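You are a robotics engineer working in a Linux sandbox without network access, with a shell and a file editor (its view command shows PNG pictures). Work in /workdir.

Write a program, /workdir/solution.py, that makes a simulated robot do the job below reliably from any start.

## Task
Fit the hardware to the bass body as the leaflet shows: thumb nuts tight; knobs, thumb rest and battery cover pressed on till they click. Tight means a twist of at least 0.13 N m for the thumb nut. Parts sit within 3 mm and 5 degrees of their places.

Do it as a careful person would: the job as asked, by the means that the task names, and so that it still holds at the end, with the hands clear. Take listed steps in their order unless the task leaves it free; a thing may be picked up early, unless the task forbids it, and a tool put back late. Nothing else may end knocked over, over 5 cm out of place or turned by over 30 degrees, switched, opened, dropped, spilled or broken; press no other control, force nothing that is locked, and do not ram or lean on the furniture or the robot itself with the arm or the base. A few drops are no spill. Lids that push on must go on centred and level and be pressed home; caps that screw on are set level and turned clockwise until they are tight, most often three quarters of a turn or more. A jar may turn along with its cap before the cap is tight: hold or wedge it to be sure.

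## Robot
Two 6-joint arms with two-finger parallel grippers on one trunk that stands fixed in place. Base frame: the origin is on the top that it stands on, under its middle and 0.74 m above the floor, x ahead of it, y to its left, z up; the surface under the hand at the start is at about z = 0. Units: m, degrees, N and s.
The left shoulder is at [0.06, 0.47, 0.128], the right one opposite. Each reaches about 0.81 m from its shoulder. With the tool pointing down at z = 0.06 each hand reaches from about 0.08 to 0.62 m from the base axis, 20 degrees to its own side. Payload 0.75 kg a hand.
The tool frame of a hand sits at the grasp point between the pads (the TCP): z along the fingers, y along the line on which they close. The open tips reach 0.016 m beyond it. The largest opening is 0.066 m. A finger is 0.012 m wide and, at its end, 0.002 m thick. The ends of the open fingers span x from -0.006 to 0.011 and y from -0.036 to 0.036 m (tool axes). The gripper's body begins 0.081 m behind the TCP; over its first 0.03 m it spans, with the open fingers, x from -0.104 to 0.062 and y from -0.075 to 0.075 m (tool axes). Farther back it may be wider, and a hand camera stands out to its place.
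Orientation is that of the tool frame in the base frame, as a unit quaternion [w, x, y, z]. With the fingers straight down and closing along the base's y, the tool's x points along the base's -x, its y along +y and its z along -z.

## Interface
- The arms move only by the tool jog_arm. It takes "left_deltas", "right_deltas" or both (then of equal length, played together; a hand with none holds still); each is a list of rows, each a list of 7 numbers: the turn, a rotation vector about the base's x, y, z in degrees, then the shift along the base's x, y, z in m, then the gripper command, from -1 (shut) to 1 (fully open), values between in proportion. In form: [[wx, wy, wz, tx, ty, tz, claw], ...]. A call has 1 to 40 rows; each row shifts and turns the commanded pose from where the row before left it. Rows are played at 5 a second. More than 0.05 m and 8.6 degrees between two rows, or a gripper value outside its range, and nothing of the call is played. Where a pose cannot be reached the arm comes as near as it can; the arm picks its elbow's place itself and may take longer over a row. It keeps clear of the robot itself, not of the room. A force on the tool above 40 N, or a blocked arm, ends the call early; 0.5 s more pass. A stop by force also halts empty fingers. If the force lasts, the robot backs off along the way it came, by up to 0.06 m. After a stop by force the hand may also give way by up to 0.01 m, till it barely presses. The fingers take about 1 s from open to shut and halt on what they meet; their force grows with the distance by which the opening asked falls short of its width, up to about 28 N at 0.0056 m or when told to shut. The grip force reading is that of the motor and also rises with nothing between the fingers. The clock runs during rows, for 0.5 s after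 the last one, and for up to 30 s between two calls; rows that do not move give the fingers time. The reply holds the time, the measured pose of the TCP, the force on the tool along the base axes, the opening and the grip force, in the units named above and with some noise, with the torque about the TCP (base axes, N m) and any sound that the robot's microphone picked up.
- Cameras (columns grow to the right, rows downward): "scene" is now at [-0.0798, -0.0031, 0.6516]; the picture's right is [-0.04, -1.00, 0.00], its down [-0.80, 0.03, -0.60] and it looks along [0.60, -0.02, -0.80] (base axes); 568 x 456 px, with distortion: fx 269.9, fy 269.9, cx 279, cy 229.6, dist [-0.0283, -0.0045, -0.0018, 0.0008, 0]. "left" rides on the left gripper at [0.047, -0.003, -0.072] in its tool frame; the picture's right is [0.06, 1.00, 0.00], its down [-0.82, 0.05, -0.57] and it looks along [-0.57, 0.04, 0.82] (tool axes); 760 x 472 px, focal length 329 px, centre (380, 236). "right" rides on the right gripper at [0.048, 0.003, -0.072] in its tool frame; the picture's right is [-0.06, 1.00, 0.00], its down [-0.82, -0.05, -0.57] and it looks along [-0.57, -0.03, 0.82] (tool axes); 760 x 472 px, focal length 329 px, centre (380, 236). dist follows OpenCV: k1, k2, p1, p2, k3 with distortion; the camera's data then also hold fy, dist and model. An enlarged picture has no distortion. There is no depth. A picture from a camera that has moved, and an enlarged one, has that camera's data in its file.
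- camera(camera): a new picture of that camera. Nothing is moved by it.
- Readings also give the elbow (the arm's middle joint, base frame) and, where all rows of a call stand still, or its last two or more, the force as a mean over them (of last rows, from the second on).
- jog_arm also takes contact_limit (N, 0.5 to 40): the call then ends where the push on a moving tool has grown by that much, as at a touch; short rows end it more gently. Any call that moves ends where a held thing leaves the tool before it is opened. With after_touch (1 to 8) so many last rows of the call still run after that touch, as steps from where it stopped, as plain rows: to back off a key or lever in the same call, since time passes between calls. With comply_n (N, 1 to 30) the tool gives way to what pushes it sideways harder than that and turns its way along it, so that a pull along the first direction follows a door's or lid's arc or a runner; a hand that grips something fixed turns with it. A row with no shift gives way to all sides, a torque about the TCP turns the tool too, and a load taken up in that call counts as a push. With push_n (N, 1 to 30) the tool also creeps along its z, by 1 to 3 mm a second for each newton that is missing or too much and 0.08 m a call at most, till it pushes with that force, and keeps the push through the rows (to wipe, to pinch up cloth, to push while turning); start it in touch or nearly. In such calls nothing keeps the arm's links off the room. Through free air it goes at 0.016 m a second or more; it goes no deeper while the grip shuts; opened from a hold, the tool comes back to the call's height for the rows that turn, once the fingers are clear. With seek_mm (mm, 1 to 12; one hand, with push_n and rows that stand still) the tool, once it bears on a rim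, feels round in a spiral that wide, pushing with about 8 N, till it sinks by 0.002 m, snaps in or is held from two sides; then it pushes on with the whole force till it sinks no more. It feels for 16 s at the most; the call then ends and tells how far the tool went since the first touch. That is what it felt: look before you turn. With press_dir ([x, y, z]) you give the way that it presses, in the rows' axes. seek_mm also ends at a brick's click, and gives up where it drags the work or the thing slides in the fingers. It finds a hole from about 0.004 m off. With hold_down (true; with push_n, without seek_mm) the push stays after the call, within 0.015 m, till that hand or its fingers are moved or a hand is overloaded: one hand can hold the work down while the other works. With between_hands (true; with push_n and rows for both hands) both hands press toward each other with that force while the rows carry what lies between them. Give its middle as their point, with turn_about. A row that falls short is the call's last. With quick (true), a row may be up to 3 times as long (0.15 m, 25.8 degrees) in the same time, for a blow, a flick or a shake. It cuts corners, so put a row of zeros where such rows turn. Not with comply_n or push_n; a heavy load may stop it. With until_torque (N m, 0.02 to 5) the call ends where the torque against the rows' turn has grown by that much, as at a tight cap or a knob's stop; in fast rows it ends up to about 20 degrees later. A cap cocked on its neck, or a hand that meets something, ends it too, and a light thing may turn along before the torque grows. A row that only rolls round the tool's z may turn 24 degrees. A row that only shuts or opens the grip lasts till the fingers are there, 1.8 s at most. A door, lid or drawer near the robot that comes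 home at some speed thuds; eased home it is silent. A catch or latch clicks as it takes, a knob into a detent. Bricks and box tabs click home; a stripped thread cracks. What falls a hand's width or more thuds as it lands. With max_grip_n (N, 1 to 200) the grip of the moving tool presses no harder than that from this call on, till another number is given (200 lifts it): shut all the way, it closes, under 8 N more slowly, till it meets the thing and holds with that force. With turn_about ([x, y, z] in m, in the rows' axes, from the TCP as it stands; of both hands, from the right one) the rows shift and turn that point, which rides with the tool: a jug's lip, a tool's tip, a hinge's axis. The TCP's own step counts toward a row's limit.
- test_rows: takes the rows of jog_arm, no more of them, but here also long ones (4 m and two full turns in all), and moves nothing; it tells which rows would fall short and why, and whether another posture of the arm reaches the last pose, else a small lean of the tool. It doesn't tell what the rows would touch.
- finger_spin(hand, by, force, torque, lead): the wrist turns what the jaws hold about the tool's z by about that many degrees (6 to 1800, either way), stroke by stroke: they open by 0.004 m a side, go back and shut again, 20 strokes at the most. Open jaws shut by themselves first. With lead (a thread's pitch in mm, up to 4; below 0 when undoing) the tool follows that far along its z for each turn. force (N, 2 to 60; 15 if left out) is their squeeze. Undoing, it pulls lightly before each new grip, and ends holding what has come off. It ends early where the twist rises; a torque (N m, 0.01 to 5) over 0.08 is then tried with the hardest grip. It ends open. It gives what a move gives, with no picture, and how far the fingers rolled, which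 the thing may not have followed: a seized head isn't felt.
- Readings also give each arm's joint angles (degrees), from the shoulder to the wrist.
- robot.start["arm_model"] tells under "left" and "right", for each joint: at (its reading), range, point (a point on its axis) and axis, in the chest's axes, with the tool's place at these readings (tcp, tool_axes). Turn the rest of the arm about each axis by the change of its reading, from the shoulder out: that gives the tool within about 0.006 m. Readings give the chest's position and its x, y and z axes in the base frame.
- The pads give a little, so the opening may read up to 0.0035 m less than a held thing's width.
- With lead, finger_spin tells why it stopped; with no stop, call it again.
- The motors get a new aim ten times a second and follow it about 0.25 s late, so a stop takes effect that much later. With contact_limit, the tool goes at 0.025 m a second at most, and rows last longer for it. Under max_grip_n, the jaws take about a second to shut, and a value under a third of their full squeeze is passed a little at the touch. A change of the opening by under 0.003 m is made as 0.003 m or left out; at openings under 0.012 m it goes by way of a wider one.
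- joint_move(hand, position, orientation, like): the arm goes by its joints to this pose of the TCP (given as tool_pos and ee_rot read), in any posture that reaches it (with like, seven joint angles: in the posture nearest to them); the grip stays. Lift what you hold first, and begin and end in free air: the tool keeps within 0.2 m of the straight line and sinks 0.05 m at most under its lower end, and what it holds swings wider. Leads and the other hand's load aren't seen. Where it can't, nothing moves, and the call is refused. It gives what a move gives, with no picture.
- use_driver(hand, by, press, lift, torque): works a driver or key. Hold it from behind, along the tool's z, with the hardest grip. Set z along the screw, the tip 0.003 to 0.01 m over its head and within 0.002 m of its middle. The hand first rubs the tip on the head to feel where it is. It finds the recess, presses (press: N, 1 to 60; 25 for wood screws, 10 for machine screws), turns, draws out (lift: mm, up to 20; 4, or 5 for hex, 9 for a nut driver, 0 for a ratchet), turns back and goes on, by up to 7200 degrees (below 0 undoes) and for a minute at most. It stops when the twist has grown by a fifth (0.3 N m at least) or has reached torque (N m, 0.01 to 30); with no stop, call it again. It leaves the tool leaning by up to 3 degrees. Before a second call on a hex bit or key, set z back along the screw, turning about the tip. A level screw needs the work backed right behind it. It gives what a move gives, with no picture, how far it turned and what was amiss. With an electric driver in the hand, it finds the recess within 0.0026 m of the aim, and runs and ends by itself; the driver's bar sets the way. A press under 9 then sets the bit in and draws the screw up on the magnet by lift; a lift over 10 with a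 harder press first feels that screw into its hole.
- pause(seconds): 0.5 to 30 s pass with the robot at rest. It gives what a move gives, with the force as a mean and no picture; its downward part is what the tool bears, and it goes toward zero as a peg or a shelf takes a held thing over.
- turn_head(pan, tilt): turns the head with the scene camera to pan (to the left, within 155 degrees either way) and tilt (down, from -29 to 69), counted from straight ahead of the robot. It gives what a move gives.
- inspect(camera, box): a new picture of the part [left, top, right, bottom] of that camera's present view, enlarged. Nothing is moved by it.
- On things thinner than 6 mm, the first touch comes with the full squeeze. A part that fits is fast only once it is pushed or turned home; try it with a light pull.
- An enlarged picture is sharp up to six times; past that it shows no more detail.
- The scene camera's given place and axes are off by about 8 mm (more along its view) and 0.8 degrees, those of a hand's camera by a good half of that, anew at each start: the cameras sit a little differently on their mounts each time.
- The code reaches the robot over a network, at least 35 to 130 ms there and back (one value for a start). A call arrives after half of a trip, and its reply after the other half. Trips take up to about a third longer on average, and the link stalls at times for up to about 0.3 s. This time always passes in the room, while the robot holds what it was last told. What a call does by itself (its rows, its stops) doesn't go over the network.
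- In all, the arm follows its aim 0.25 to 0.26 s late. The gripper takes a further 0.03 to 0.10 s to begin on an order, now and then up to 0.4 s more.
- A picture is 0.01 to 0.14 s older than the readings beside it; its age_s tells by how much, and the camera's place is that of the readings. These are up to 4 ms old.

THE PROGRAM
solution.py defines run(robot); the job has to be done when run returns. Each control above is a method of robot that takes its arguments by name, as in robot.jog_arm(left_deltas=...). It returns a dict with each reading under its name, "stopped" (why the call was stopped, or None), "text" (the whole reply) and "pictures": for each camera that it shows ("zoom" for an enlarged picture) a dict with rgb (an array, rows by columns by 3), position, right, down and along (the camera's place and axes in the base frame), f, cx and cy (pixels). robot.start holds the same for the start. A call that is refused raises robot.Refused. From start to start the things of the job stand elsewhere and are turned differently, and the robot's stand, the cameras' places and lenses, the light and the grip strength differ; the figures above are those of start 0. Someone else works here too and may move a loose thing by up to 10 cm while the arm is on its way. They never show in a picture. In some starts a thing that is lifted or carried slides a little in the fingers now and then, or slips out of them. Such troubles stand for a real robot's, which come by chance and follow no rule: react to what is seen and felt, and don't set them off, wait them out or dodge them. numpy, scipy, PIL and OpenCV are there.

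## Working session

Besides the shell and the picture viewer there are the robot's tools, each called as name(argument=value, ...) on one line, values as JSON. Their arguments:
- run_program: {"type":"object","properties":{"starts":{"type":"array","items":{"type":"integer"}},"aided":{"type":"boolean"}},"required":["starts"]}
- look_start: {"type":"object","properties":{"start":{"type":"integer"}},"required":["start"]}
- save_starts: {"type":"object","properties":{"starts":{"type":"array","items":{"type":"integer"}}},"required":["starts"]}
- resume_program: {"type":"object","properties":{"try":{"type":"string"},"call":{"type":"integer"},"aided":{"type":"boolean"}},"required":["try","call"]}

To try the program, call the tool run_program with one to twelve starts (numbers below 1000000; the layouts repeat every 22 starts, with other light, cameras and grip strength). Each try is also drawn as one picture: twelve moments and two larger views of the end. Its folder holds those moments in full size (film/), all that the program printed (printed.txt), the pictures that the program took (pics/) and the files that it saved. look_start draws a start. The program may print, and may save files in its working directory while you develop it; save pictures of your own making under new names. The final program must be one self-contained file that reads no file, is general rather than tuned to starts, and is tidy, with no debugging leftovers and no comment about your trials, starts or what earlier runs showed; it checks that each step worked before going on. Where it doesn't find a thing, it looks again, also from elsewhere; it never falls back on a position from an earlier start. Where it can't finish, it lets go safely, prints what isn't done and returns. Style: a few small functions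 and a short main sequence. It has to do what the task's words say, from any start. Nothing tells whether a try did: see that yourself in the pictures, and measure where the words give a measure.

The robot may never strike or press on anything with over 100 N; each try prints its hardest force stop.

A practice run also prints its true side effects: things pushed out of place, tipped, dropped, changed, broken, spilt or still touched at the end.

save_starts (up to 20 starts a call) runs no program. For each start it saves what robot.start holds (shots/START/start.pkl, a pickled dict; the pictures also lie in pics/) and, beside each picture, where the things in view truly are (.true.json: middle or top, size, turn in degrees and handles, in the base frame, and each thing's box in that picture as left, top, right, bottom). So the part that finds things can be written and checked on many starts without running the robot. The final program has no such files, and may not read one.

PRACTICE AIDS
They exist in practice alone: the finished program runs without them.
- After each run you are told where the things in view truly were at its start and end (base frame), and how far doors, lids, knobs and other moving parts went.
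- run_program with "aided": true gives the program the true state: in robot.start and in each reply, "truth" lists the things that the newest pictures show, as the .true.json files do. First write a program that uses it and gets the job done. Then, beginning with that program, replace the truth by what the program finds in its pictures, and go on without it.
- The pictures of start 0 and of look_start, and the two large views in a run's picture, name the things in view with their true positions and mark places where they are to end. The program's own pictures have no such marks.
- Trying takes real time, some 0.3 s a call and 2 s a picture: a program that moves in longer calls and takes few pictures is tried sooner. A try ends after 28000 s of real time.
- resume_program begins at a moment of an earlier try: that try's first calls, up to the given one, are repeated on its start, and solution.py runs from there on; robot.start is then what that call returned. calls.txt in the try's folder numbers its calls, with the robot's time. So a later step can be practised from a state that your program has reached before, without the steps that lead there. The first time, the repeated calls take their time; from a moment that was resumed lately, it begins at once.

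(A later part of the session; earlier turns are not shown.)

```bash
cd /workdir; cat src/c_edges.py src/d_kit.py
```

```text
# ---------------------------------------------------------------- fitting shapes to pictures

class View:
    """An undistorted picture, its camera's pose, and the pixels that are known to be hidden."""

    def __init__(self, picture, pose):
        self.picture, self.rgb, self.pose = picture, picture["rgb"], pose
        self.f, self.centre = picture["f"], np.array([picture["cx"], picture["cy"]])
        self.smooth = cv2.GaussianBlur(self.rgb.astype(np.float32), (0, 0), 0.8)
        self.hidden = np.zeros(self.rgb.shape[:2], np.uint8)

    def project(self, points):
        local = (points - self.pose[:3, 3]) @ self.pose[:3, :3]
        return local[..., :2] / np.maximum(local[..., 2:], 1.0) * self.f + self.centre

    def cast(self, pixels, z):
        """The points at height z that the pixels show."""
        pixels = np.asarray(pixels, float)
        rays = np.insert((pixels - self.centre) / self.f, 2, 1.0, axis=-1) @ self.pose[:3, :3].T
        return self.pose[:3, 3] + rays * (z - self.pose[2, 3]) / rays[..., 2:]

    def slid(self, pose, rise):
        """The pose, slid along the line of sight till it is so much higher."""
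        return moved(pose, np.r_[0, 0, 0, rise * (pose[:3, 3] - self.pose[:3, 3]) / (pose[2, 3] - self.pose[2, 3])])

    def scale(self, point):
        """Pixels per mm at a point."""
        return self.f / max((point - self.pose[:3, 3]) @ self.pose[:3, 2], 1.0)

    def shows(self, pixels, border=3):
        height, width = self.hidden.shape
        x, y = np.moveaxis(np.rint(pixels).astype(int), -1, 0)
        within = (x >= border) & (x < width - border) & (y >= border) & (y < height - border)
        return within & (self.hidden[np.clip(y, 0, height - 1), np.clip(x, 0, width - 1)] == 0)

    def in_front(self, points):
        """Points whose hull is that part of the given points' hull which lies in front of the camera."""
        depth = (points - self.pose[:3, 3]) @ self.pose[:3, 2] - 8
        front, back = points[depth > 0], points[depth <= 0]
        shares = depth[depth > 0, None] / (depth[depth > 0, None] - depth[depth <= 0])
        return np.vstack([front, (front[:, None] + shares[..., None] * (back - front[:, None])).reshape(-1, 3)])

    def hide(self, solids, pose, margin=1.0):
        for points in (self.in_front(carry(pose, solid)) for solid in solids):
            if len(points):
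                hull = cv2.convexHull(np.rint(self.project(points)).astype(np.int32))
                cv2.fillConvexPoly(self.hidden, hull, 1)
                cv2.polylines(self.hidden, [hull], True, 1, int(2 * margin * self.scale(points.mean(0))) + 1)

    def sample(self, pixels):
        return cv2.remap(self.smooth, pixels.astype(np.float32), None, cv2.INTER_CUBIC,
                         borderMode=cv2.BORDER_REPLICATE)


def along_loop(points, pixels, spacing):
    """Evenly spaced points of a closed line, and the line's outward normals in the picture."""
    steps = np.roll(pixels, -1, 0) - pixels
    lengths = np.hypot(*steps.T) + 1e-9
    ends = np.cumsum(lengths)
    count = int(np.clip(ends[-1] / spacing, 6, 400))
    at = (np.arange(count) + 0.5) * ends[-1] / count
    side = np.searchsorted(ends, at)
    share = 1 - (ends[side] - at) / lengths[side]
    sense = np.sign(np.sum(pixels[:, 0] * steps[:, 1] - pixels[:, 1] * steps[:, 0]))
    normals = sense * np.c_[steps[side, 1], -steps[side, 0]] / lengths[side, None]
    return points[side] + share[:, None] * (np.roll(points, -1, 0) - points)[side], normals


def depth_inside(hull, pixels):
    """How far pixels lie inside a convex polygon."""
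    sides = np.roll(hull, -1, 0) - hull
    sides /= np.hypot(*sides.T)[:, None] + 1e-9
    offsets = pixels[:, None] - hull
    return (sides[:, 0] * offsets[..., 1] - sides[:, 1] * offsets[..., 0]).min(1)


def outline(view, shape, pose, spacing):
    """Visible edge points in the shape's frame, and their normals in the picture."""
    hulls, curves, eye = [], [], carry(inverse(pose), view.pose[:3, 3])
    for solid in shape.solids if eye[2] > 0 else shape.solids[::-1]:
        pixels = view.project(carry(pose, solid))
        corners = cv2.convexHull(pixels.astype(np.float32), returnPoints=False).ravel()
        hulls.append(pixels[corners])
        curves.append((solid[corners], pixels[corners], len(hulls)))
    for mark in shape.marks:
        if eye[2] > mark[0, 2] + 0.15 * norm(eye):
            level = sum(solid[:, 2].max() < mark[0, 2] + 0.5 for solid in shape.solids)
            curves.append((mark, view.project(carry(pose, mark)), level))
    if eye[2] < -0.15 * norm(eye):
        curves += [(mark, view.project(carry(pose, mark)), len(hulls)) for mark in shape.under]
    found = []
    for points, pixels, level in curves:
        points, normals = along_loop(points, pixels, spacing)
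        pixels = view.project(carry(pose, points))
        inside = np.array([depth_inside(hull, pixels) for hull in hulls]).reshape(len(hulls), len(points))
        keep = (inside[level:] < -0.5).all(0)
        if shape.mouth is not None:
            depth = shape.mouth[2] - points[:, 2:]
            crossing = points + (eye - points) * depth / (eye[2] - points[:, 2:])
            keep &= (depth[:, 0] < -1.5) | (np.abs(crossing[:, :2]) < shape.mouth[:2] - 1).all(1)
        found.append((points[keep], normals[keep]))
    return [np.concatenate(column) for column in zip(*found)]


def contrast(change, level):
    """The strength of a colour change against the local brightness; changes of hue count more."""
    relative = change / (level + 25)
    grey = relative.mean(-1)
    return np.sqrt(grey ** 2 + 3 * ((relative - grey[..., None]) ** 2).sum(-1))


def edge_peaks(view, pixels, normals, reach):
    """Places and strengths of the edges that cross each normal within reach."""
    steps = np.arange(-reach - 2, reach + 3)
    lines = pixels[:, None] + steps[:, None] * normals[:, None]
    tangents = 1.5 * normals[:, None, ::-1] * [1, -1]
    profile = sum(view.sample(lines + side * tangents) for side in (-1, 0, 1)) / 3
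    level = ndimage.uniform_filter1d(profile, 13, axis=1)
    strength = contrast(profile[:, 2:] - profile[:, :-2], level[:, 1:-1])
    slope = np.linalg.norm(profile[:, 2:] - profile[:, :-2], axis=2)
    before, here, after = slope[:, :-2], slope[:, 1:-1], slope[:, 2:]
    peak = (here > before) & (here >= after) & view.shows(lines[:, 2:-2])
    places = steps[2:-2] + peak * (after - before) / (2 * np.maximum(2 * here - before - after, 1e-6))
    return places, strength[:, 1:-1] * peak


def pixel_rates(view, points, normals, origin):
    """Motion of points along their normals per unit turn about the origin and per unit shift."""
    local = (points - view.pose[:3, 3]) @ view.pose[:3, :3]
    rates = np.c_[normals, -(normals * local[:, :2]).sum(1) / local[:, 2]] * view.f / local[:, 2:]
    rates = rates @ view.pose[:3, :3].T
    return np.c_[np.cross(points - origin, rates), rates]


@dataclass
class Fit:
    pose: np.ndarray
    support: float = 0.0  # share of the outline in view that lies on edges
    strength: float = 0.0  # mean contrast along it
    seen: float = 0.0  # share of the outline that is in view
    length: float = 0.0  # length of the outline in view
    all_round: float = 0.0  # the support in the direction in which it is weakest

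    @property
    def quality(self):
        return self.support + self.strength

    @property
    def evidence(self):
        return (0.6 * self.support + 0.4 * self.all_round - 0.4) * self.length


def refine(view, shape, pose, doubt, reach, axes=None, start=None):
    """Fits a pose to the edges within reach (mm); doubt is how far it may leave the given one along axes."""
    to_world = np.kron(np.eye(2), np.eye(3) if axes is None else axes) * doubt
    prior, pose = pose, pose if start is None else start
    scale = view.scale(pose[:3, 3])
    spacing = np.clip(scale, 2.5, 6)
    for width in np.geomspace(max(reach * scale, 2), 2, 4):
        points, normals = outline(view, shape, pose, spacing)
        points = carry(pose, points)
        shown = view.shows(view.project(points))
        if shown.sum() < 8:
            return Fit(pose)
        points, normals = points[shown], normals[shown]
        places, strengths = edge_peaks(view, view.project(points), normals, int(1.5 * width) + 1)
        rates = pixel_rates(view, points, normals, pose[:3, 3]) @ to_world
        known = np.linalg.solve(to_world, gap(pose, prior))
        step, rows = np.zeros(6), np.arange(len(points))
        for blur in np.linspace(0.7, 0.35, 4) * width:
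            misses = places - (rates @ step)[:, None]
            best = np.argmax(strengths * np.exp(-0.5 * (misses / blur) ** 2), 1)
            firm = strengths[rows, best] ** 2 / (strengths[rows, best] ** 2 + 0.05 ** 2)
            weights = 0.3 * firm / (1 + (misses[rows, best] / blur) ** 2) ** 2
            step = np.linalg.solve(rates.T * weights @ rates + np.eye(6),
                                   rates.T @ (weights * places[rows, best]) - known)
        pose = moved(pose, to_world @ step)
    close = np.exp(-0.5 * (misses[rows, best] / max(0.8, 0.25 * scale)) ** 2)
    facing = (normals @ circle(2, 0)[:, :2].T) ** 4
    return Fit(pose, np.mean(close * firm), np.mean(close * np.minimum(strengths[rows, best], 0.6)), shown.mean(),
               len(points) * spacing / scale, np.min(close * firm @ facing / (facing.sum(0) + 1)))


def edge_maps(view, pixel, half, shrink):
    """Edge evidence in eight directions around a pixel, in a picture shrunk by a whole factor."""
    size = 2 * int(half / shrink) + 1
    grid = np.stack(np.meshgrid(*2 * [(np.arange(size * shrink) - (size * shrink - 1) / 2)]), -1) + pixel
    patch = cv2.resize(view.sample(grid), (size, size), interpolation=cv2.INTER_AREA)
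    level = cv2.blur(patch, (5, 5))
    dx, dy = cv2.Sobel(patch, -1, 1, 0) / 4, cv2.Sobel(patch, -1, 0, 1) / 4
    angles = np.arange(8) * np.pi / 8
    strength = np.array([contrast(dx * np.cos(a) + dy * np.sin(a), level) for a in angles])
    total = strength.max(0)
    ridge = total / (cv2.dilate(total, np.ones((3, 3))) + 1e-6)
    evidence = (strength / (total + 1e-6)) ** 6 * ridge ** 2 * total ** 2 / (total ** 2 + 0.07 ** 2)
    shown = view.shows(grid[shrink // 2::shrink, shrink // 2::shrink])
    return np.where(shown, evidence, 0.15).astype(np.float32)


def search(view, shape, poses, radius, step=1.0, count=3):
    """The best few of the given poses when each is slid about within radius on its level."""
    centre = poses[0][:3, 3]
    scale = view.scale(centre)
    shrink = max(1, round(step * scale))
    extent = max(np.linalg.norm(points, axis=1).max() for points in shape.solids + shape.marks)
    middle = view.project(centre)
    maps = edge_maps(view, middle, min(1.5 * scale * (radius + extent), 500), shrink)
    size = maps.shape[1]
    ticks = np.arange(-int(radius / step), int(radius / step) + 1) * step
    shifts = np.array([(x, y, 0) for x in ticks for y in ticks if np.hypot(x, y) <= radius], np.float32)
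    results = []
    for pose in poses:
        points, normals = outline(view, shape, pose, max(2.5, scale * extent / 12))
        pixels = view.project(shifts[:, None] + carry(pose, points))
        cells = np.clip(np.rint((pixels - middle) / shrink).astype(int) + size // 2, 0, size - 1)
        bins = np.rint(np.arctan2(normals[:, 1], normals[:, 0]) * 8 / np.pi).astype(int) % 8
        scores = maps[bins, cells[..., 1], cells[..., 0]].mean(1)
        for _ in range(min(count, 6 if len(poses) < 200 else 1)):
            best = scores.argmax()
            results.append((scores[best], moved(pose, np.r_[0, 0, 0, shifts[best]])))
            scores[np.linalg.norm(shifts - shifts[best], axis=1) < 2.5 * step] = 0
    results.sort(key=lambda result: -result[0])
    return [pose for _, pose in results[:count]]


# ---------------------------------------------------------------- the kit

# The body's frame lies on its top face in the middle of the first pickup pocket, x toward the tail.
BODY_TOP = 40.0
BODY_RIM = np.array([
    (-172, 92), (-166, 104), (-150, 112), (-87, 118), (-31, 104), (0, 102), (20, 108), (93, 132), (135, 136),
    (170, 132), (200, 122), (222, 105), (234, 60), (240, -10), (236, -63), (222, -120), (214, -130), (196, -140),
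    (140, -148), (71, -138), (45, -132), (0, -113), (-30, -112), (-85, -117), (-110, -112), (-122, -99),
    (-114, -87), (-85, -79), (-75, -62), (-85, -46), (-122, -36), (-124, 0), (-122, 34), (-104, 48), (-104, 62),
    (-124, 67), (-150, 78)], float)
BODY_SLOPE = np.array([(170, 140, 0), (245, 140, 0), (245, 20, 0)], float)
POCKETS = [(loop(39, 101, 3, 0), 14), (loop(39, 101, 3, 0, 85), 14), (loop(49.4, 27.4, 0, 0, 99, 98), 22),
           (loop(107, 28, 3, 0, 123, -101), 13)]
PREAMP_WELL, NECK_POCKET = (loop(51, 27, 0, -13, 123, -101), 19), (loop(90, 62, 4, 0, -95, 0), 16)
STUDS = ([post(6, 0, 16, 1, x, -101) for x in (51, 195)] + [post(6, 0, 13, 1, 177, y) for y in (-58, 58)]
         + [post(5, 0, 8, 1, x, 70) for x in (-1, 31)])
BODY = Shape([], [rim for rim, _ in POCKETS])

SHAFTS = (-38, 0, 38)
STRINGS = (-28.5, -9.5, 9.5, 28.5)
LETTER_V = np.array([(x, y, 17.5) for x, y in ((-6.2, 6.4), (-3.7, -0.4), (-2.3, -0.4), (0.2, 6.4), (-1.3, 6.4),
                                               (-3, 0.8), (-4.7, 6.4))])
SHAPES = {
    "battery": Shape([block(45.2, 26.2, 1.5, 0, 17.5, 0.7, x=-1.6)], [loop(0, 23, 0, 17.5, x=9.9), LETTER_V],
                     [loop(0, 23, 0, 0, x=9.9)]),
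    "preamp": Shape([block(50, 26, 1, 0, 17.5, 1)], [circle(9, 17.8, x) for x in (-12, 12)]),
    "pickup": Shape([block(38, 100, 4, 0, 27.9, 1.5)], [circle(8.3, 28.2, x, y) for x in (-8.5, 8.5) for y in STRINGS]),
    "control plate": Shape([block(170, 37.8, 12, 12, 20, 0.8)] + [post(10.7, 20, 22, 0, x) for x in SHAFTS]
                           + [post(5.9, 22, 32, 0.7, x) for x in SHAFTS],
                           [circle(6.8, 20, x) for x in (-72, 72)]),
    "bridge plate": Shape([block(52, 138, 4.5, 0, 5, 0.5), block(52, 84, 2.5, 5, 12, 0.7)],
                          [circle(6.6, 5, 0, y) for y in (-58, 58)] + [loop(30.8, 14.8, 0, 12, 0, y) for y in STRINGS]),
    "thumb nut": Shape([post(13.5, 0, 3.9),
                        np.vstack([circle(13.5, 3.9), circle(19.2, 4.9), post(20.2, 6, 14.6), circle(19, 16)])],
                       [circle(6.8, 16), circle(19, 16)], [circle(6.8, 0), circle(13.5, 0), circle(19.2, 4.9)]),
    "saddle": Shape([block(30, 14, 1, 0, 16.7, 1)],
                    [loop(27, 2, 0, 16.8)] + [circle(2.6, 16.8, x, y) for x in (-8, 8) for y in (-3.6, 3.6)]),
    "knob": Shape([post(19.5, 0, 0.05), post(19.5, 0.05, 15.1),
                   np.vstack([circle(19.5, 15.1), circle(13, 16.7), circle(5, 17.9)])], [], [circle(6.8, 0)]),
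    "thumb rest": Shape([block(52, 14, 4, 0, 14.5, 1.6)], [circle(5.7, 14.6, x) for x in (-16, 16)],
                        [circle(5.7, 0, x) for x in (-16, 16)]),
    "battery cover": Shape([block(48, 26, 1, 0, 3.2), block(58, 36, 3, 3.2, 11.4, 1)]),
}


@dataclass(eq=False)
class Kind:
    """What is common to parts of one name. Their frame lies in the middle of their foot."""
    name: str
    colour: str
    ways: int  # turns about z in which it looks and fits the same; 0 if it is round
    places: list  # x, y and z of its foot in the body's frame
    travel: float  # how far above its place it first meets the body
    entered: float  # how far above its place it is safely on its way in
    tips: float  # height of the fingertips above its foot
    sink: float = 0.5  # how far it may slide home by itself when the fingers can follow no farther
    pocket: tuple = None  # length and width of its pocket's mouth, and how far below that its foot lies
    fixing: str = "lay"
    plate: str = None  # the plate that carries it
    handle: tuple = None  # yaw, width and fingertip height of a grasp on something on its top
    pad: tuple = None  # where on its top to press, if not on the middle

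    def __post_init__(self):
        self.shape = SHAPES[self.name]
        self.points = np.vstack(self.shape.solids + [np.zeros(3)])
        self.high = np.abs(self.points).max(0)
        self.low = self.high * [-1, -1, 0]
        self.size, self.middle = self.high - self.low, (self.high + self.low) / 2
        self.pad = self.pad or (0, 0, self.high[2])
        self.places = [upright(*place) for place in self.places]
        self.turns = np.array([upright(yaw=2 * np.pi * i / (self.ways or 12)) for i in range(self.ways or 12)])
        tumbles = [(0, 0), (2, 0), (1, 0), (0, 1), (-1, 0), (0, -1)][:{0: 3, 1: 6, 2: 4}[self.ways]]
        self.rests = [self.resting(turn(np.r_[quarters, 0] * np.pi / 2)) for quarters in tumbles]
        self.on_side = self.rests[2]
        if self.name.endswith("plate"):
            self.rests = self.rests[:1]

    def showing(self, height):
        """Its shape when it stands so high above its place."""
        if self.pocket is None:
            return self.shape
        return replace(self.shape, mouth=np.multiply(self.pocket, (0.5, 0.5, 1)) - height * UP)

    def resting(self, rotation):
        """Its pose when it is turned so and rests on the origin."""
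        return pose_of(rotation, UP * (np.abs(rotation[2]) @ self.size / 2) - rotation @ self.middle)


WIDEST_GRASP = 60
NUT_PITCH, NUT_DROP = 1.0, 6.2
KINDS = [
    Kind("battery", "red", 1, [(99, 98, -21)], 21, 17, 11, sink=14, pocket=(49.4, 27.4, 21)),
    Kind("preamp", "blue", 2, [(123, -101, -32)], 32, 15, 11, sink=10, pocket=(107, 28, 32)),
    Kind("pickup", "black", 2, [(0, 0, -14), (85, 0, -14)], 14, 9, 17, pocket=(39, 101, 14)),
    Kind("control plate", "pale", 2, [(123, -101, -12)], 16, 6, 11, sink=3, pad=(19, 0, 20),
         handle=(np.pi / 2, 5.9, 23.5)),
    Kind("bridge plate", "pale", 2, [(177, 0, 0)], 13, 6, 3, handle=(0, 42.2, 7)),
    Kind("thumb nut", "brass", 0, [(51, -101, 8), (195, -101, 8), (177, -58, 5), (177, 58, 5)], 8, 7, 5.5,
         fixing="screw"),
    Kind("saddle", "brass", 2, [(177, y, 5) for y in STRINGS], 7, 4, 9, pocket=(30.8, 14.8, 7), plate="bridge plate"),
    Kind("knob", "black", 0, [(123 + x, -101, 10.5) for x in SHAFTS], 9.5, 7, 5, fixing="click", plate="control plate"),
    Kind("thumb rest", "black", 2, [(15, 70, 0)], 8, 5, 5, fixing="click"),
    Kind("battery cover", "black", 2, [(99, 98, -3.2)], 3.2, 2.6, 5.5, pocket=(49.4, 27.4, 3.2), fixing="click"),
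]


@dataclass(eq=False)
class Part:
    kind: Kind
    pose: np.ndarray
    place: np.ndarray = None  # where in the body's frame it has been fitted
    fallen: bool = False  # whether it may lie another way up than it did
    foot: float = NUT_DROP  # of a nut: how far it has still to be screwed down, counted by its turns


LEAFLET = np.array([(x, y, z) for x, z in ((0, 0), (151, 262)) for y in (-212, 212)], float)
SHOULDERS = {"left": np.array([60.0, 470.0]), "right": np.array([60.0, -470.0])}
ROBOT_FEET = [post(100, 0, 60)] + [post(diameter, 0, top, 0, *shoulder) for shoulder in SHOULDERS.values()
                                   for diameter, top in ((215, 15), (150, 80), (100, 160))]
```

```bash
cd /workdir; cat src/e_body.py src/f_parts.py
```

```text
# ---------------------------------------------------------------- finding the body

def join_tiles(tiles, pose):
    """One view made of overlapping enlarged pictures from one camera, their exposures matched."""
    f = max(tile["f"] for tile in tiles)
    boxes = [np.r_[-tile["cx"], -tile["cy"], tile["rgb"].shape[1] - tile["cx"], tile["rgb"].shape[0] - tile["cy"]]
             * f / tile["f"] for tile in tiles]
    low, high = np.min(boxes, 0)[:2], np.max(boxes, 0)[2:]
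    size = tuple((high - low).astype(int))
    total, weight = np.zeros(size[::-1] + (3,), np.float32), np.full(size[::-1] + (1,), 1e-6, np.float32)
    for tile, box in zip(tiles, boxes):
        warp = np.c_[np.eye(2) * f / tile["f"], box[:2] - low]
        rgb = cv2.warpAffine(tile["rgb"].astype(np.float32), warp, size, flags=cv2.INTER_CUBIC)
        inner = np.pad(np.ones(np.subtract(tile["rgb"].shape[:2], 6), np.uint8), 3)
        share = cv2.warpAffine(cv2.distanceTransform(inner, cv2.DIST_L1, 3), warp, size)[..., None]
        both = ((share > 1) & (weight > 1))[..., 0]
        if both.any():
            rgb *= (total[both] / weight[both]).mean(0) / rgb[both].mean(0)
        total += rgb * share
        weight += share
    view = View({"rgb": np.clip(total / weight, 0, 255).astype(np.uint8), "f": f, "cx": -low[0], "cy": -low[1]}, pose)
    view.hidden[weight[..., 0] < 1] = 1
    return view


def flatten(view, image, frame, corner, size, cell):
    """The image resampled on the plane z = 0 of a frame; columns go along its x and rows along its y."""
    lens = np.array([[view.f, 0, view.centre[0]], [0, view.f, view.centre[1]], [0, 0, 1]])
    cells = np.array([[cell, 0, corner[0]], [0, cell, corner[1]], [0, 0, 0], [0, 0, 1]])
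    warp = lens @ (inverse(view.pose) @ frame)[:3] @ cells
    flat = cv2.warpPerspective(image, warp, size, flags=cv2.INTER_LINEAR | cv2.WARP_INVERSE_MAP)
    shown = cv2.warpPerspective(1 - view.hidden, warp, size, flags=cv2.INTER_NEAREST | cv2.WARP_INVERSE_MAP)
    ahead = warp[2, 0] * np.arange(size[0]) + warp[2, 1] * np.arange(size[1])[:, None] + warp[2, 2] > 10
    return flat, (shown > 0) & ahead


def paint(image, points, corner, cell, value):
    cv2.fillPoly(image, [np.rint((points[:, :2] - corner) / cell * 8).astype(np.int32)], value, shift=3)


def guess_body(view, count):
    """Rough poses that the body may have, from its amber colour, its outline and its two black pockets."""
    corner, cell = np.array([0, -450]), 4
    flat, _ = flatten(view, view.smooth, upright(z=BODY_TOP), corner, (175, 225), cell)
    amber = np.log((flat[..., 0] + 10) / (flat[..., 2] + 10))
    amber = np.clip(amber - np.median(amber), 0, 0.4)
    guesses = []
    for yaw in np.arange(0, 360, 3) * DEG:
        stamp = np.zeros((141, 141), np.float32)
        for side_wall in (0, -12, -24):
            paint(stamp, carry(upright(side_wall, yaw=yaw), np.insert(BODY_RIM, 2, 0, axis=1)), -70 * cell, cell, 1)
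        stamp -= 0.5 * cv2.dilate(stamp, np.ones((13, 13)))
        for mouth, _ in POCKETS[:2]:
            paint(stamp, carry(upright(yaw=yaw), mouth), -70 * cell, cell, -1)
        _, score, _, place = cv2.minMaxLoc(cv2.filter2D(amber, -1, stamp, borderType=cv2.BORDER_CONSTANT))
        guesses.append((score, upright(*(corner + cell * np.array(place)), BODY_TOP, yaw)))
    distinct = []
    for _, pose in sorted(guesses, key=lambda guess: -guess[0]):
        if all(norm(gap(pose, other) / spread(7, 20)) > 1 for other in distinct):
            distinct.append(pose)
    return distinct[:count]


def find_body(view):
    """The bare body's pose, from its pockets."""
    fits = []
    for guess in guess_body(view, 5):
        poses = [guess @ upright(z=z, yaw=yaw * DEG) for yaw in np.arange(-4, 4.1) for z in (-15, 0, 15)]
        fits += [refine(view, BODY, pose, spread(1, 10), 3) for pose in search(view, BODY, poses, 20, 2, 4)]
    return max(fits, key=lambda fit: fit.support)


def levelled(camera, body):
    """The camera's and the body's poses, moved together so that the body lies level on the table."""
    level = upright(*body[:2, 3], BODY_TOP, yaw_of(body))
    return level @ inverse(body) @ camera, level


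class Grain:
    """The wood grain of the body's top, by which any camera that sees it can be placed."""
    CORNER, SPAN = np.array([-190.0, -180.0]), np.array([470, 350])
    COARSE, FINE = 1.2, 0.4

    def __init__(self, view, body):
        self.maps = {}
        for cell in (self.COARSE, self.FINE):
            top = np.zeros((self.SPAN / cell).astype(int)[::-1], np.uint8)
            paint(top, BODY_RIM, self.CORNER, cell, 1)
            for patch in (NECK_POCKET[0] * [1, 1.04, 1], BODY_SLOPE):
                paint(top, patch, self.CORNER, cell, 0)
            top = cv2.distanceTransform(top, cv2.DIST_L2, 3) * cell > 8
            view.hide(STUDS + [rim for rim, _ in POCKETS], body, 2)
            self.maps[cell] = self.figure(view, body, cell, top)

    def figure(self, view, body, cell, top=True):
        """The fine detail of the top as the view shows it, and where it is valid."""
        image = cv2.GaussianBlur(view.rgb[..., :2].mean(2, np.float32), (0, 0),
                                 np.clip(0.4 * cell * view.f / norm(view.pose[2, 3] - BODY_TOP), 0.3, 3))
        grey, valid = flatten(view, np.log(image + 10), body, self.CORNER, tuple((self.SPAN / cell).astype(int)), cell)
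        valid = (valid & top).astype(np.float32)
        near, wide = (cv2.GaussianBlur(grey * valid, (0, 0), width / cell)
                      / (cv2.GaussianBlur(valid, (0, 0), width / cell) + 1e-6) for width in (0.4, 3))
        return (near - wide) * valid, valid

    def match(self, view, body, cell, half, reach):
        """Points of the top and the pixels at which the view shows them."""
        known, known_valid = self.maps[cell]
        seen, seen_valid = self.figure(view, body, cell, known_valid > 0 if reach < 10 else True)
        whole = cv2.blur(known_valid * seen_valid, (2 * half + 1,) * 2) > (0.97 if reach < 10 else 0.75)
        edge, pairs = half + reach, []
        places = np.argwhere(whole[edge:-edge:half, edge:-edge:half]) * half + edge
        places = places[::len(places) // 500 + 1]
        for y, x in places:
            scores = cv2.matchTemplate(seen[y - edge:y + edge + 1, x - edge:x + edge + 1],
                                       known[y - half:y + half + 1, x - half:x + half + 1], cv2.TM_CCOEFF_NORMED)
            _, best, _, (i, j) = cv2.minMaxLoc(scores)
            if best > 0.55 and 0 < i < 2 * reach and 0 < j < 2 * reach:
                pairs.append((x, y, *(np.array([x + i, y + j]) - reach + summit(scores[j - 1:j + 2, i - 1:i + 2]))))
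        pairs = np.array(pairs, float).reshape(-1, 2, 2)
        if len(pairs) >= 8:
            _, agree = cv2.findHomography(pairs[:, 0], pairs[:, 1], cv2.RANSAC, 2.0 if cell > 1 else 1.0)
            pairs = pairs[(agree.ravel() > 0) & (agree.sum() > 0.2 * len(places) or reach > 9)]
        points = np.insert(pairs * cell + self.CORNER, 2, 0, axis=2)
        return points[:, 0], view.project(carry(body, points[:, 1]))

    def search(self, view, body, reach=40):
        """The body's pose, slid and turned on its level, at which its grain agrees best with the view."""
        known, _ = self.maps[self.COARSE]
        known, edge, results = np.clip(known, -0.04, 0.04), int(reach / self.COARSE), []
        for yaw in np.arange(-8, 8.1) * DEG:
            seen, valid = self.figure(view, body @ upright(yaw=yaw), self.COARSE)
            seen = np.clip(seen, -0.04, 0.04)
            shared, power = (cv2.matchTemplate(np.pad(image, edge), pattern, cv2.TM_CCORR)
                             for image, pattern in ((seen, known), (valid, known ** 2)))
            _, score, _, place = cv2.minMaxLoc(shared / np.sqrt(np.maximum(power, 0) + 0.2))
            results.append((score, yaw, *(np.array(place) - edge) * self.COARSE))
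        _, yaw, x, y = max(results)
        return body @ upright(yaw=yaw) @ upright(x, y)

    def place_camera(self, view, body, doubt, rough=False):
        """Corrects the view's pose against the body; returns how many patches of grain agree."""
        stages = [(self.COARSE, 12, 30), (self.COARSE, 10, 6)] * rough + [(self.FINE, 10, 9), (self.FINE, 10, 4)]
        given = view.pose
        for stage in stages:
            points, pixels = self.match(view, body, *stage)
            if len(points) < 8:
                view.pose = given
                return 0
            points = carry(body, points)
            noise = 0.2 * stage[0] / self.FINE * view.scale(points.mean(0)) * max(1, np.sqrt(len(points) / 30))

            def misses(step):
                view.pose = moved(given, step * doubt)
                return np.r_[(view.project(points) - pixels).ravel() / noise, step]

            misses(optimize.least_squares(misses, gap(view.pose, given) / doubt, loss="soft_l1").x)
        return len(points)


def summit(values):
    """Where the paraboloid through 3 x 3 values peaks, from their middle."""
    slope = np.array([values[1, 2] - values[1, 0], values[2, 1] - values[0, 1]]) / 2
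    skew = (values[2, 2] + values[0, 0] - values[0, 2] - values[2, 0]) / 4
    bend = np.array([[values[1, ::2].sum(), skew], [skew, values[::2, 1].sum()]]) - np.eye(2) * 2.00001 * values[1, 1]
    return np.clip(-np.linalg.solve(bend, slope), -1, 1)


# ---------------------------------------------------------------- finding the room and the loose parts

def find_leaflet(view):
    shape = Shape([LEAFLET])
    poses = search(view, shape, [upright(550, 0, 0, yaw * DEG) for yaw in np.arange(-15, 15.1, 1.5)], 220, 5, 4)
    fits = [refine(view, shape, pose, spread((0.1, 0.1, 3), (20, 20, 0.5)), 8) for pose in poses]
    return max(fits, key=lambda fit: fit.support)


def find_table(view):
    """The y of the table's right and left edges and the x of its far one, each seen as a dark crease."""
    def crease(corner, size, axis):
        grey, shown = flatten(view, np.log(view.smooth.mean(2) + 10), np.eye(4), corner, size, 2)
        dip = ndimage.gaussian_filter1d(grey, 2.5, axis=1 - axis, order=2)
        dip *= ndimage.minimum_filter(shown, 15)
        return corner[axis] + 2 * np.argmax(np.clip(dip, -0.01, 0.01).mean(axis))

    return crease((250, -760), (200, 110), 1), crease((250, 480), (200, 110), 1), crease((660, -560), (90, 550), 0)


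def filled(image, holes):
    """The image with each pixel in a hole taken from the nearest one outside."""
    return image[tuple(ndimage.distance_transform_edt(holes, return_distances=False, return_indices=True))]


def colour_maps(view):
    """For each colour of the kit, how well each pixel has it, judged against the table around it."""
    small = cv2.resize(view.rgb, None, fx=0.25, fy=0.25, interpolation=cv2.INTER_AREA)
    covered = cv2.resize(view.hidden, small.shape[1::-1], interpolation=cv2.INTER_NEAREST)
    table = cv2.resize(cv2.medianBlur(filled(small, covered), 2 * int(view.f / 45) + 1), view.rgb.shape[1::-1])
    r, g, b = np.moveaxis(np.log((view.smooth + 10) / (table + np.float32(10))), 2, 0)
    light, cool, green = (r + g + b) / 3, b - r, g - (r + b) / 2

    def above(value, low, high):
        return np.clip((value - low) / (high - low), 0, 1) * (view.hidden == 0)

    maps = {"black": above(-light, 0.5, 0.9) * above(cool, -0.5, -0.3) * above(-cool, -0.9, -0.6),
            "blue": above(cool, 0.6, 0.9),
            "brass": above(-cool, 0.15, 0.45) * above(green, -0.05, 0.05),
            "pale": above(cool, 0.06, 0.14) * above(light, -1.1, -0.8) * above(-cool, -0.9, -0.6),
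            "red": above(-green, 0.25, 0.45) * above(-cool, 0.2, 0.5)}
    return maps


def silhouette(view, points, margin=0):
    mask = np.zeros_like(view.hidden)
    hull = cv2.convexHull(np.rint(view.project(points)).astype(np.int32))
    cv2.fillConvexPoly(mask, hull, 1)
    if margin:
        cv2.polylines(mask, [hull], True, 1, int(2 * margin * view.scale(points.mean(0))) + 1)
    return (mask > 0) & (view.hidden == 0)


def colour_match(view, kind, pose, maps):
    """Near 1 where the part's colour fills its outline and ends there."""
    colour = np.maximum(maps["red"], maps["pale"]) if kind.colour == "red" else maps[kind.colour]
    points = carry(pose, np.vstack(kind.shape.solids[:2]))
    inside = silhouette(view, points)
    around = silhouette(view, points, 5) & ~silhouette(view, points, 1.5)
    if not inside.any() or not around.any():
        return 0.0
    return min(1.0, 0.25 + colour[inside].mean()) * (1 - colour[around].mean()) ** 2


def has_colour(view, kind, pose):
    """Whether a red or a blue part's colour shows within its outline; other colours are too like their surroundings."""
    r, g, b = view.smooth[silhouette(view, carry(pose, kind.points))].T + 10
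    showing = {"red": r > 2 * g, "blue": b > 1.2 * r}.get(kind.colour, r > 0)
    return showing.sum() > 0.04 * len(showing)


def thickest(image, blur, count):
    """The pixels around which an image is brightest."""
    density = cv2.GaussianBlur(image, (0, 0), blur)
    peaks = np.argwhere((density == cv2.dilate(density, np.ones((int(2 * blur),) * 2))) & (density > 0.1))
    return peaks[np.argsort(-density[tuple(peaks.T)])[:count], ::-1]


def seeds(view, kind, maps, count):
    """The pixels around which the part's colour is thickest."""
    width = 8 if kind.colour == "red" else np.sqrt(kind.size[0] * kind.size[1]) / 3
    return thickest(maps[kind.colour], width * view.f / 800, count)


def changes(view, bare):
    """For each pixel that is not hidden, how much it differs from an earlier picture of the bare scene."""
    now, before = np.log(view.smooth + 10), np.log(bare + 10)
    now -= cv2.blur(np.clip(now - before - np.median(now - before), -0.15, 0.15), (91, 91)) + np.median(now - before)
    near = np.ones((5, 5))
    excess = now - np.clip(now, cv2.erode(before, near), cv2.dilate(before, near))
    return np.minimum(np.linalg.norm(excess, axis=2), 0.6) * (view.hidden == 0)


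def yaws_of(kind, step, rest=np.eye(4)):
    """Yaws that tell the poses of a resting part apart, spaced so that its ends move by about the step."""
    ways = kind.ways if abs(rest[2, 2]) > 0.5 else 1
    if not ways:
        return [0.0]
    return np.linspace(0, 2 * np.pi / ways, int(np.pi * kind.size.max() / step / ways), endpoint=False)


def find_kind(view, kind, count, maps):
    """Up to count poses of parts of one kind that stand on the table, with their scores."""
    found = []
    mark = upright(-16) if kind.colour == "red" else np.eye(4)
    for pixel in seeds(view, kind, maps, count + 6):
        x, y, _ = view.cast(pixel, 0.7 * kind.high[2])
        poses = [upright(x, y, 0, yaw) @ mark for yaw in yaws_of(kind, 2.5)]
        poses = search(view, kind.shape, poses, 6 + kind.size[:2].max() / 4, 1.5)
        fits = [refine(view, kind.shape, pose, spread((0.1, 0.1, 4), (5, 5, 1)), 2) for pose in poses]
        found += [(fit.support * colour_match(view, kind, fit.pose, maps) * fit.seen ** 0.5, fit.pose) for fit in fits]
    best = []
    for score, pose in sorted(found, key=lambda entry: -entry[0]):
        if score > 0.25 and all(norm(pose[:2, 3] - other[:2, 3]) > 0.9 * kind.size[:2].min() for _, other in best):
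            best.append((score, pose))
    return best[:count]


def find_any_way_up(view, kind, point, radius, step):
    """Fits of a part that rests anyhow near a point, the likeliest first."""
    fits = []
    for rest in kind.rests:
        poses = [upright(*point, yaw) @ rest for yaw in yaws_of(kind, 2 * step, rest)]
        fits += [refine(view, kind.shape, pose, spread(4, 5), 2 * step)
                 for pose in search(view, kind.shape, poses, radius, step, 4)]
    return sorted(fits, key=lambda fit: -likelihood(fit))


def likelihood(fit):
    """The evidence for a fit; a part is taken to stand upright unless the picture says otherwise."""
    return fit.evidence + 4 * fit.pose[2, 2]


def about_middle(kind, pose, rotation):
    """The pose after a turn about the part's middle, given in the part's axes."""
    pivot = pose_of(None, kind.middle)
    return pose @ pivot @ pose_of(turn(rotation)) @ inverse(pivot)


def squared(kind, pose):
    """The pose turned exactly into the way of resting that it is nearest to."""
    up = pose[2, :3]
    nearest = np.sign(up) * (np.abs(up) == np.abs(up).max())
    if not kind.ways and not nearest[2]:
        nearest = up * [1, 1, 0] / norm(up[:2])
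    axis = np.cross(nearest, up)
    return about_middle(kind, pose, axis * np.arcsin(norm(axis)) / (norm(axis) + 1e-9))


def right_way_round(view, kind, fit):
    """The given fit, or a clearly better one with the part turned end for end or upside down."""
    axes = np.eye(3)[:3 if kind.ways == 1 else 1]
    others = [refine(view, kind.shape, about_middle(kind, fit.pose, np.pi * axis), spread(1, 4), 3.5) for axis in axes]
    best = max(others, key=likelihood)
    return best if likelihood(best) > likelihood(fit) + 3 and len(kind.rests) > 1 else fit


def find_leaning(view, kind, point):
    """The best fit of a part that leans anyhow at a point."""
    rests = []
    for tilt in np.arange(10, 180 if len(kind.rests) > 1 else 60, 20) * DEG:
        count = int(np.ceil(18 * np.sin(tilt) / kind.ways)) if kind.ways else 1
        rests += [kind.resting(turn([0, tilt, 0]) @ turn([0, 0, 2 * np.pi * i / count / max(kind.ways, 1)]))
                  for i in range(count)]
    yaws = np.linspace(0, 2 * np.pi, 24 if kind.size.max() < WIDEST_GRASP else 48, endpoint=False)
    step = np.clip(kind.size.max() / 20, 1.5, 3.5)
    starts = search(view, kind.shape, [upright(*point, yaw) @ rest for rest in rests for yaw in yaws], 7 * step, step, 60)
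    fits = sorted((refine(view, kind.shape, pose, spread(15, 10), 2 * step) for pose in starts), key=likelihood)
    return max((refine(view, kind.shape, fit.pose, spread(10, 8), reach) for fit in fits[-8:] for reach in (2, 5)),
               key=likelihood)


def find_close_up(view, kind, point):
    """The fit of a part that rests or leans anyhow right at a point."""
    flat = find_any_way_up(view, kind, point, 14, 1)[0]
    flat = right_way_round(view, kind, refine(view, kind.shape, squared(kind, flat.pose), spread((0.2, 0.2, 3), 5), 1.5))
    if flat.support > 0.85:
        return flat
    fit = right_way_round(view, kind, find_leaning(view, kind, point))
    leans = norm(gap(squared(kind, fit.pose), fit.pose)[:3]) > 5 * DEG
    return fit if likelihood(fit) > likelihood(flat) and fit.support > flat.support + 0.08 * leans else flat
```

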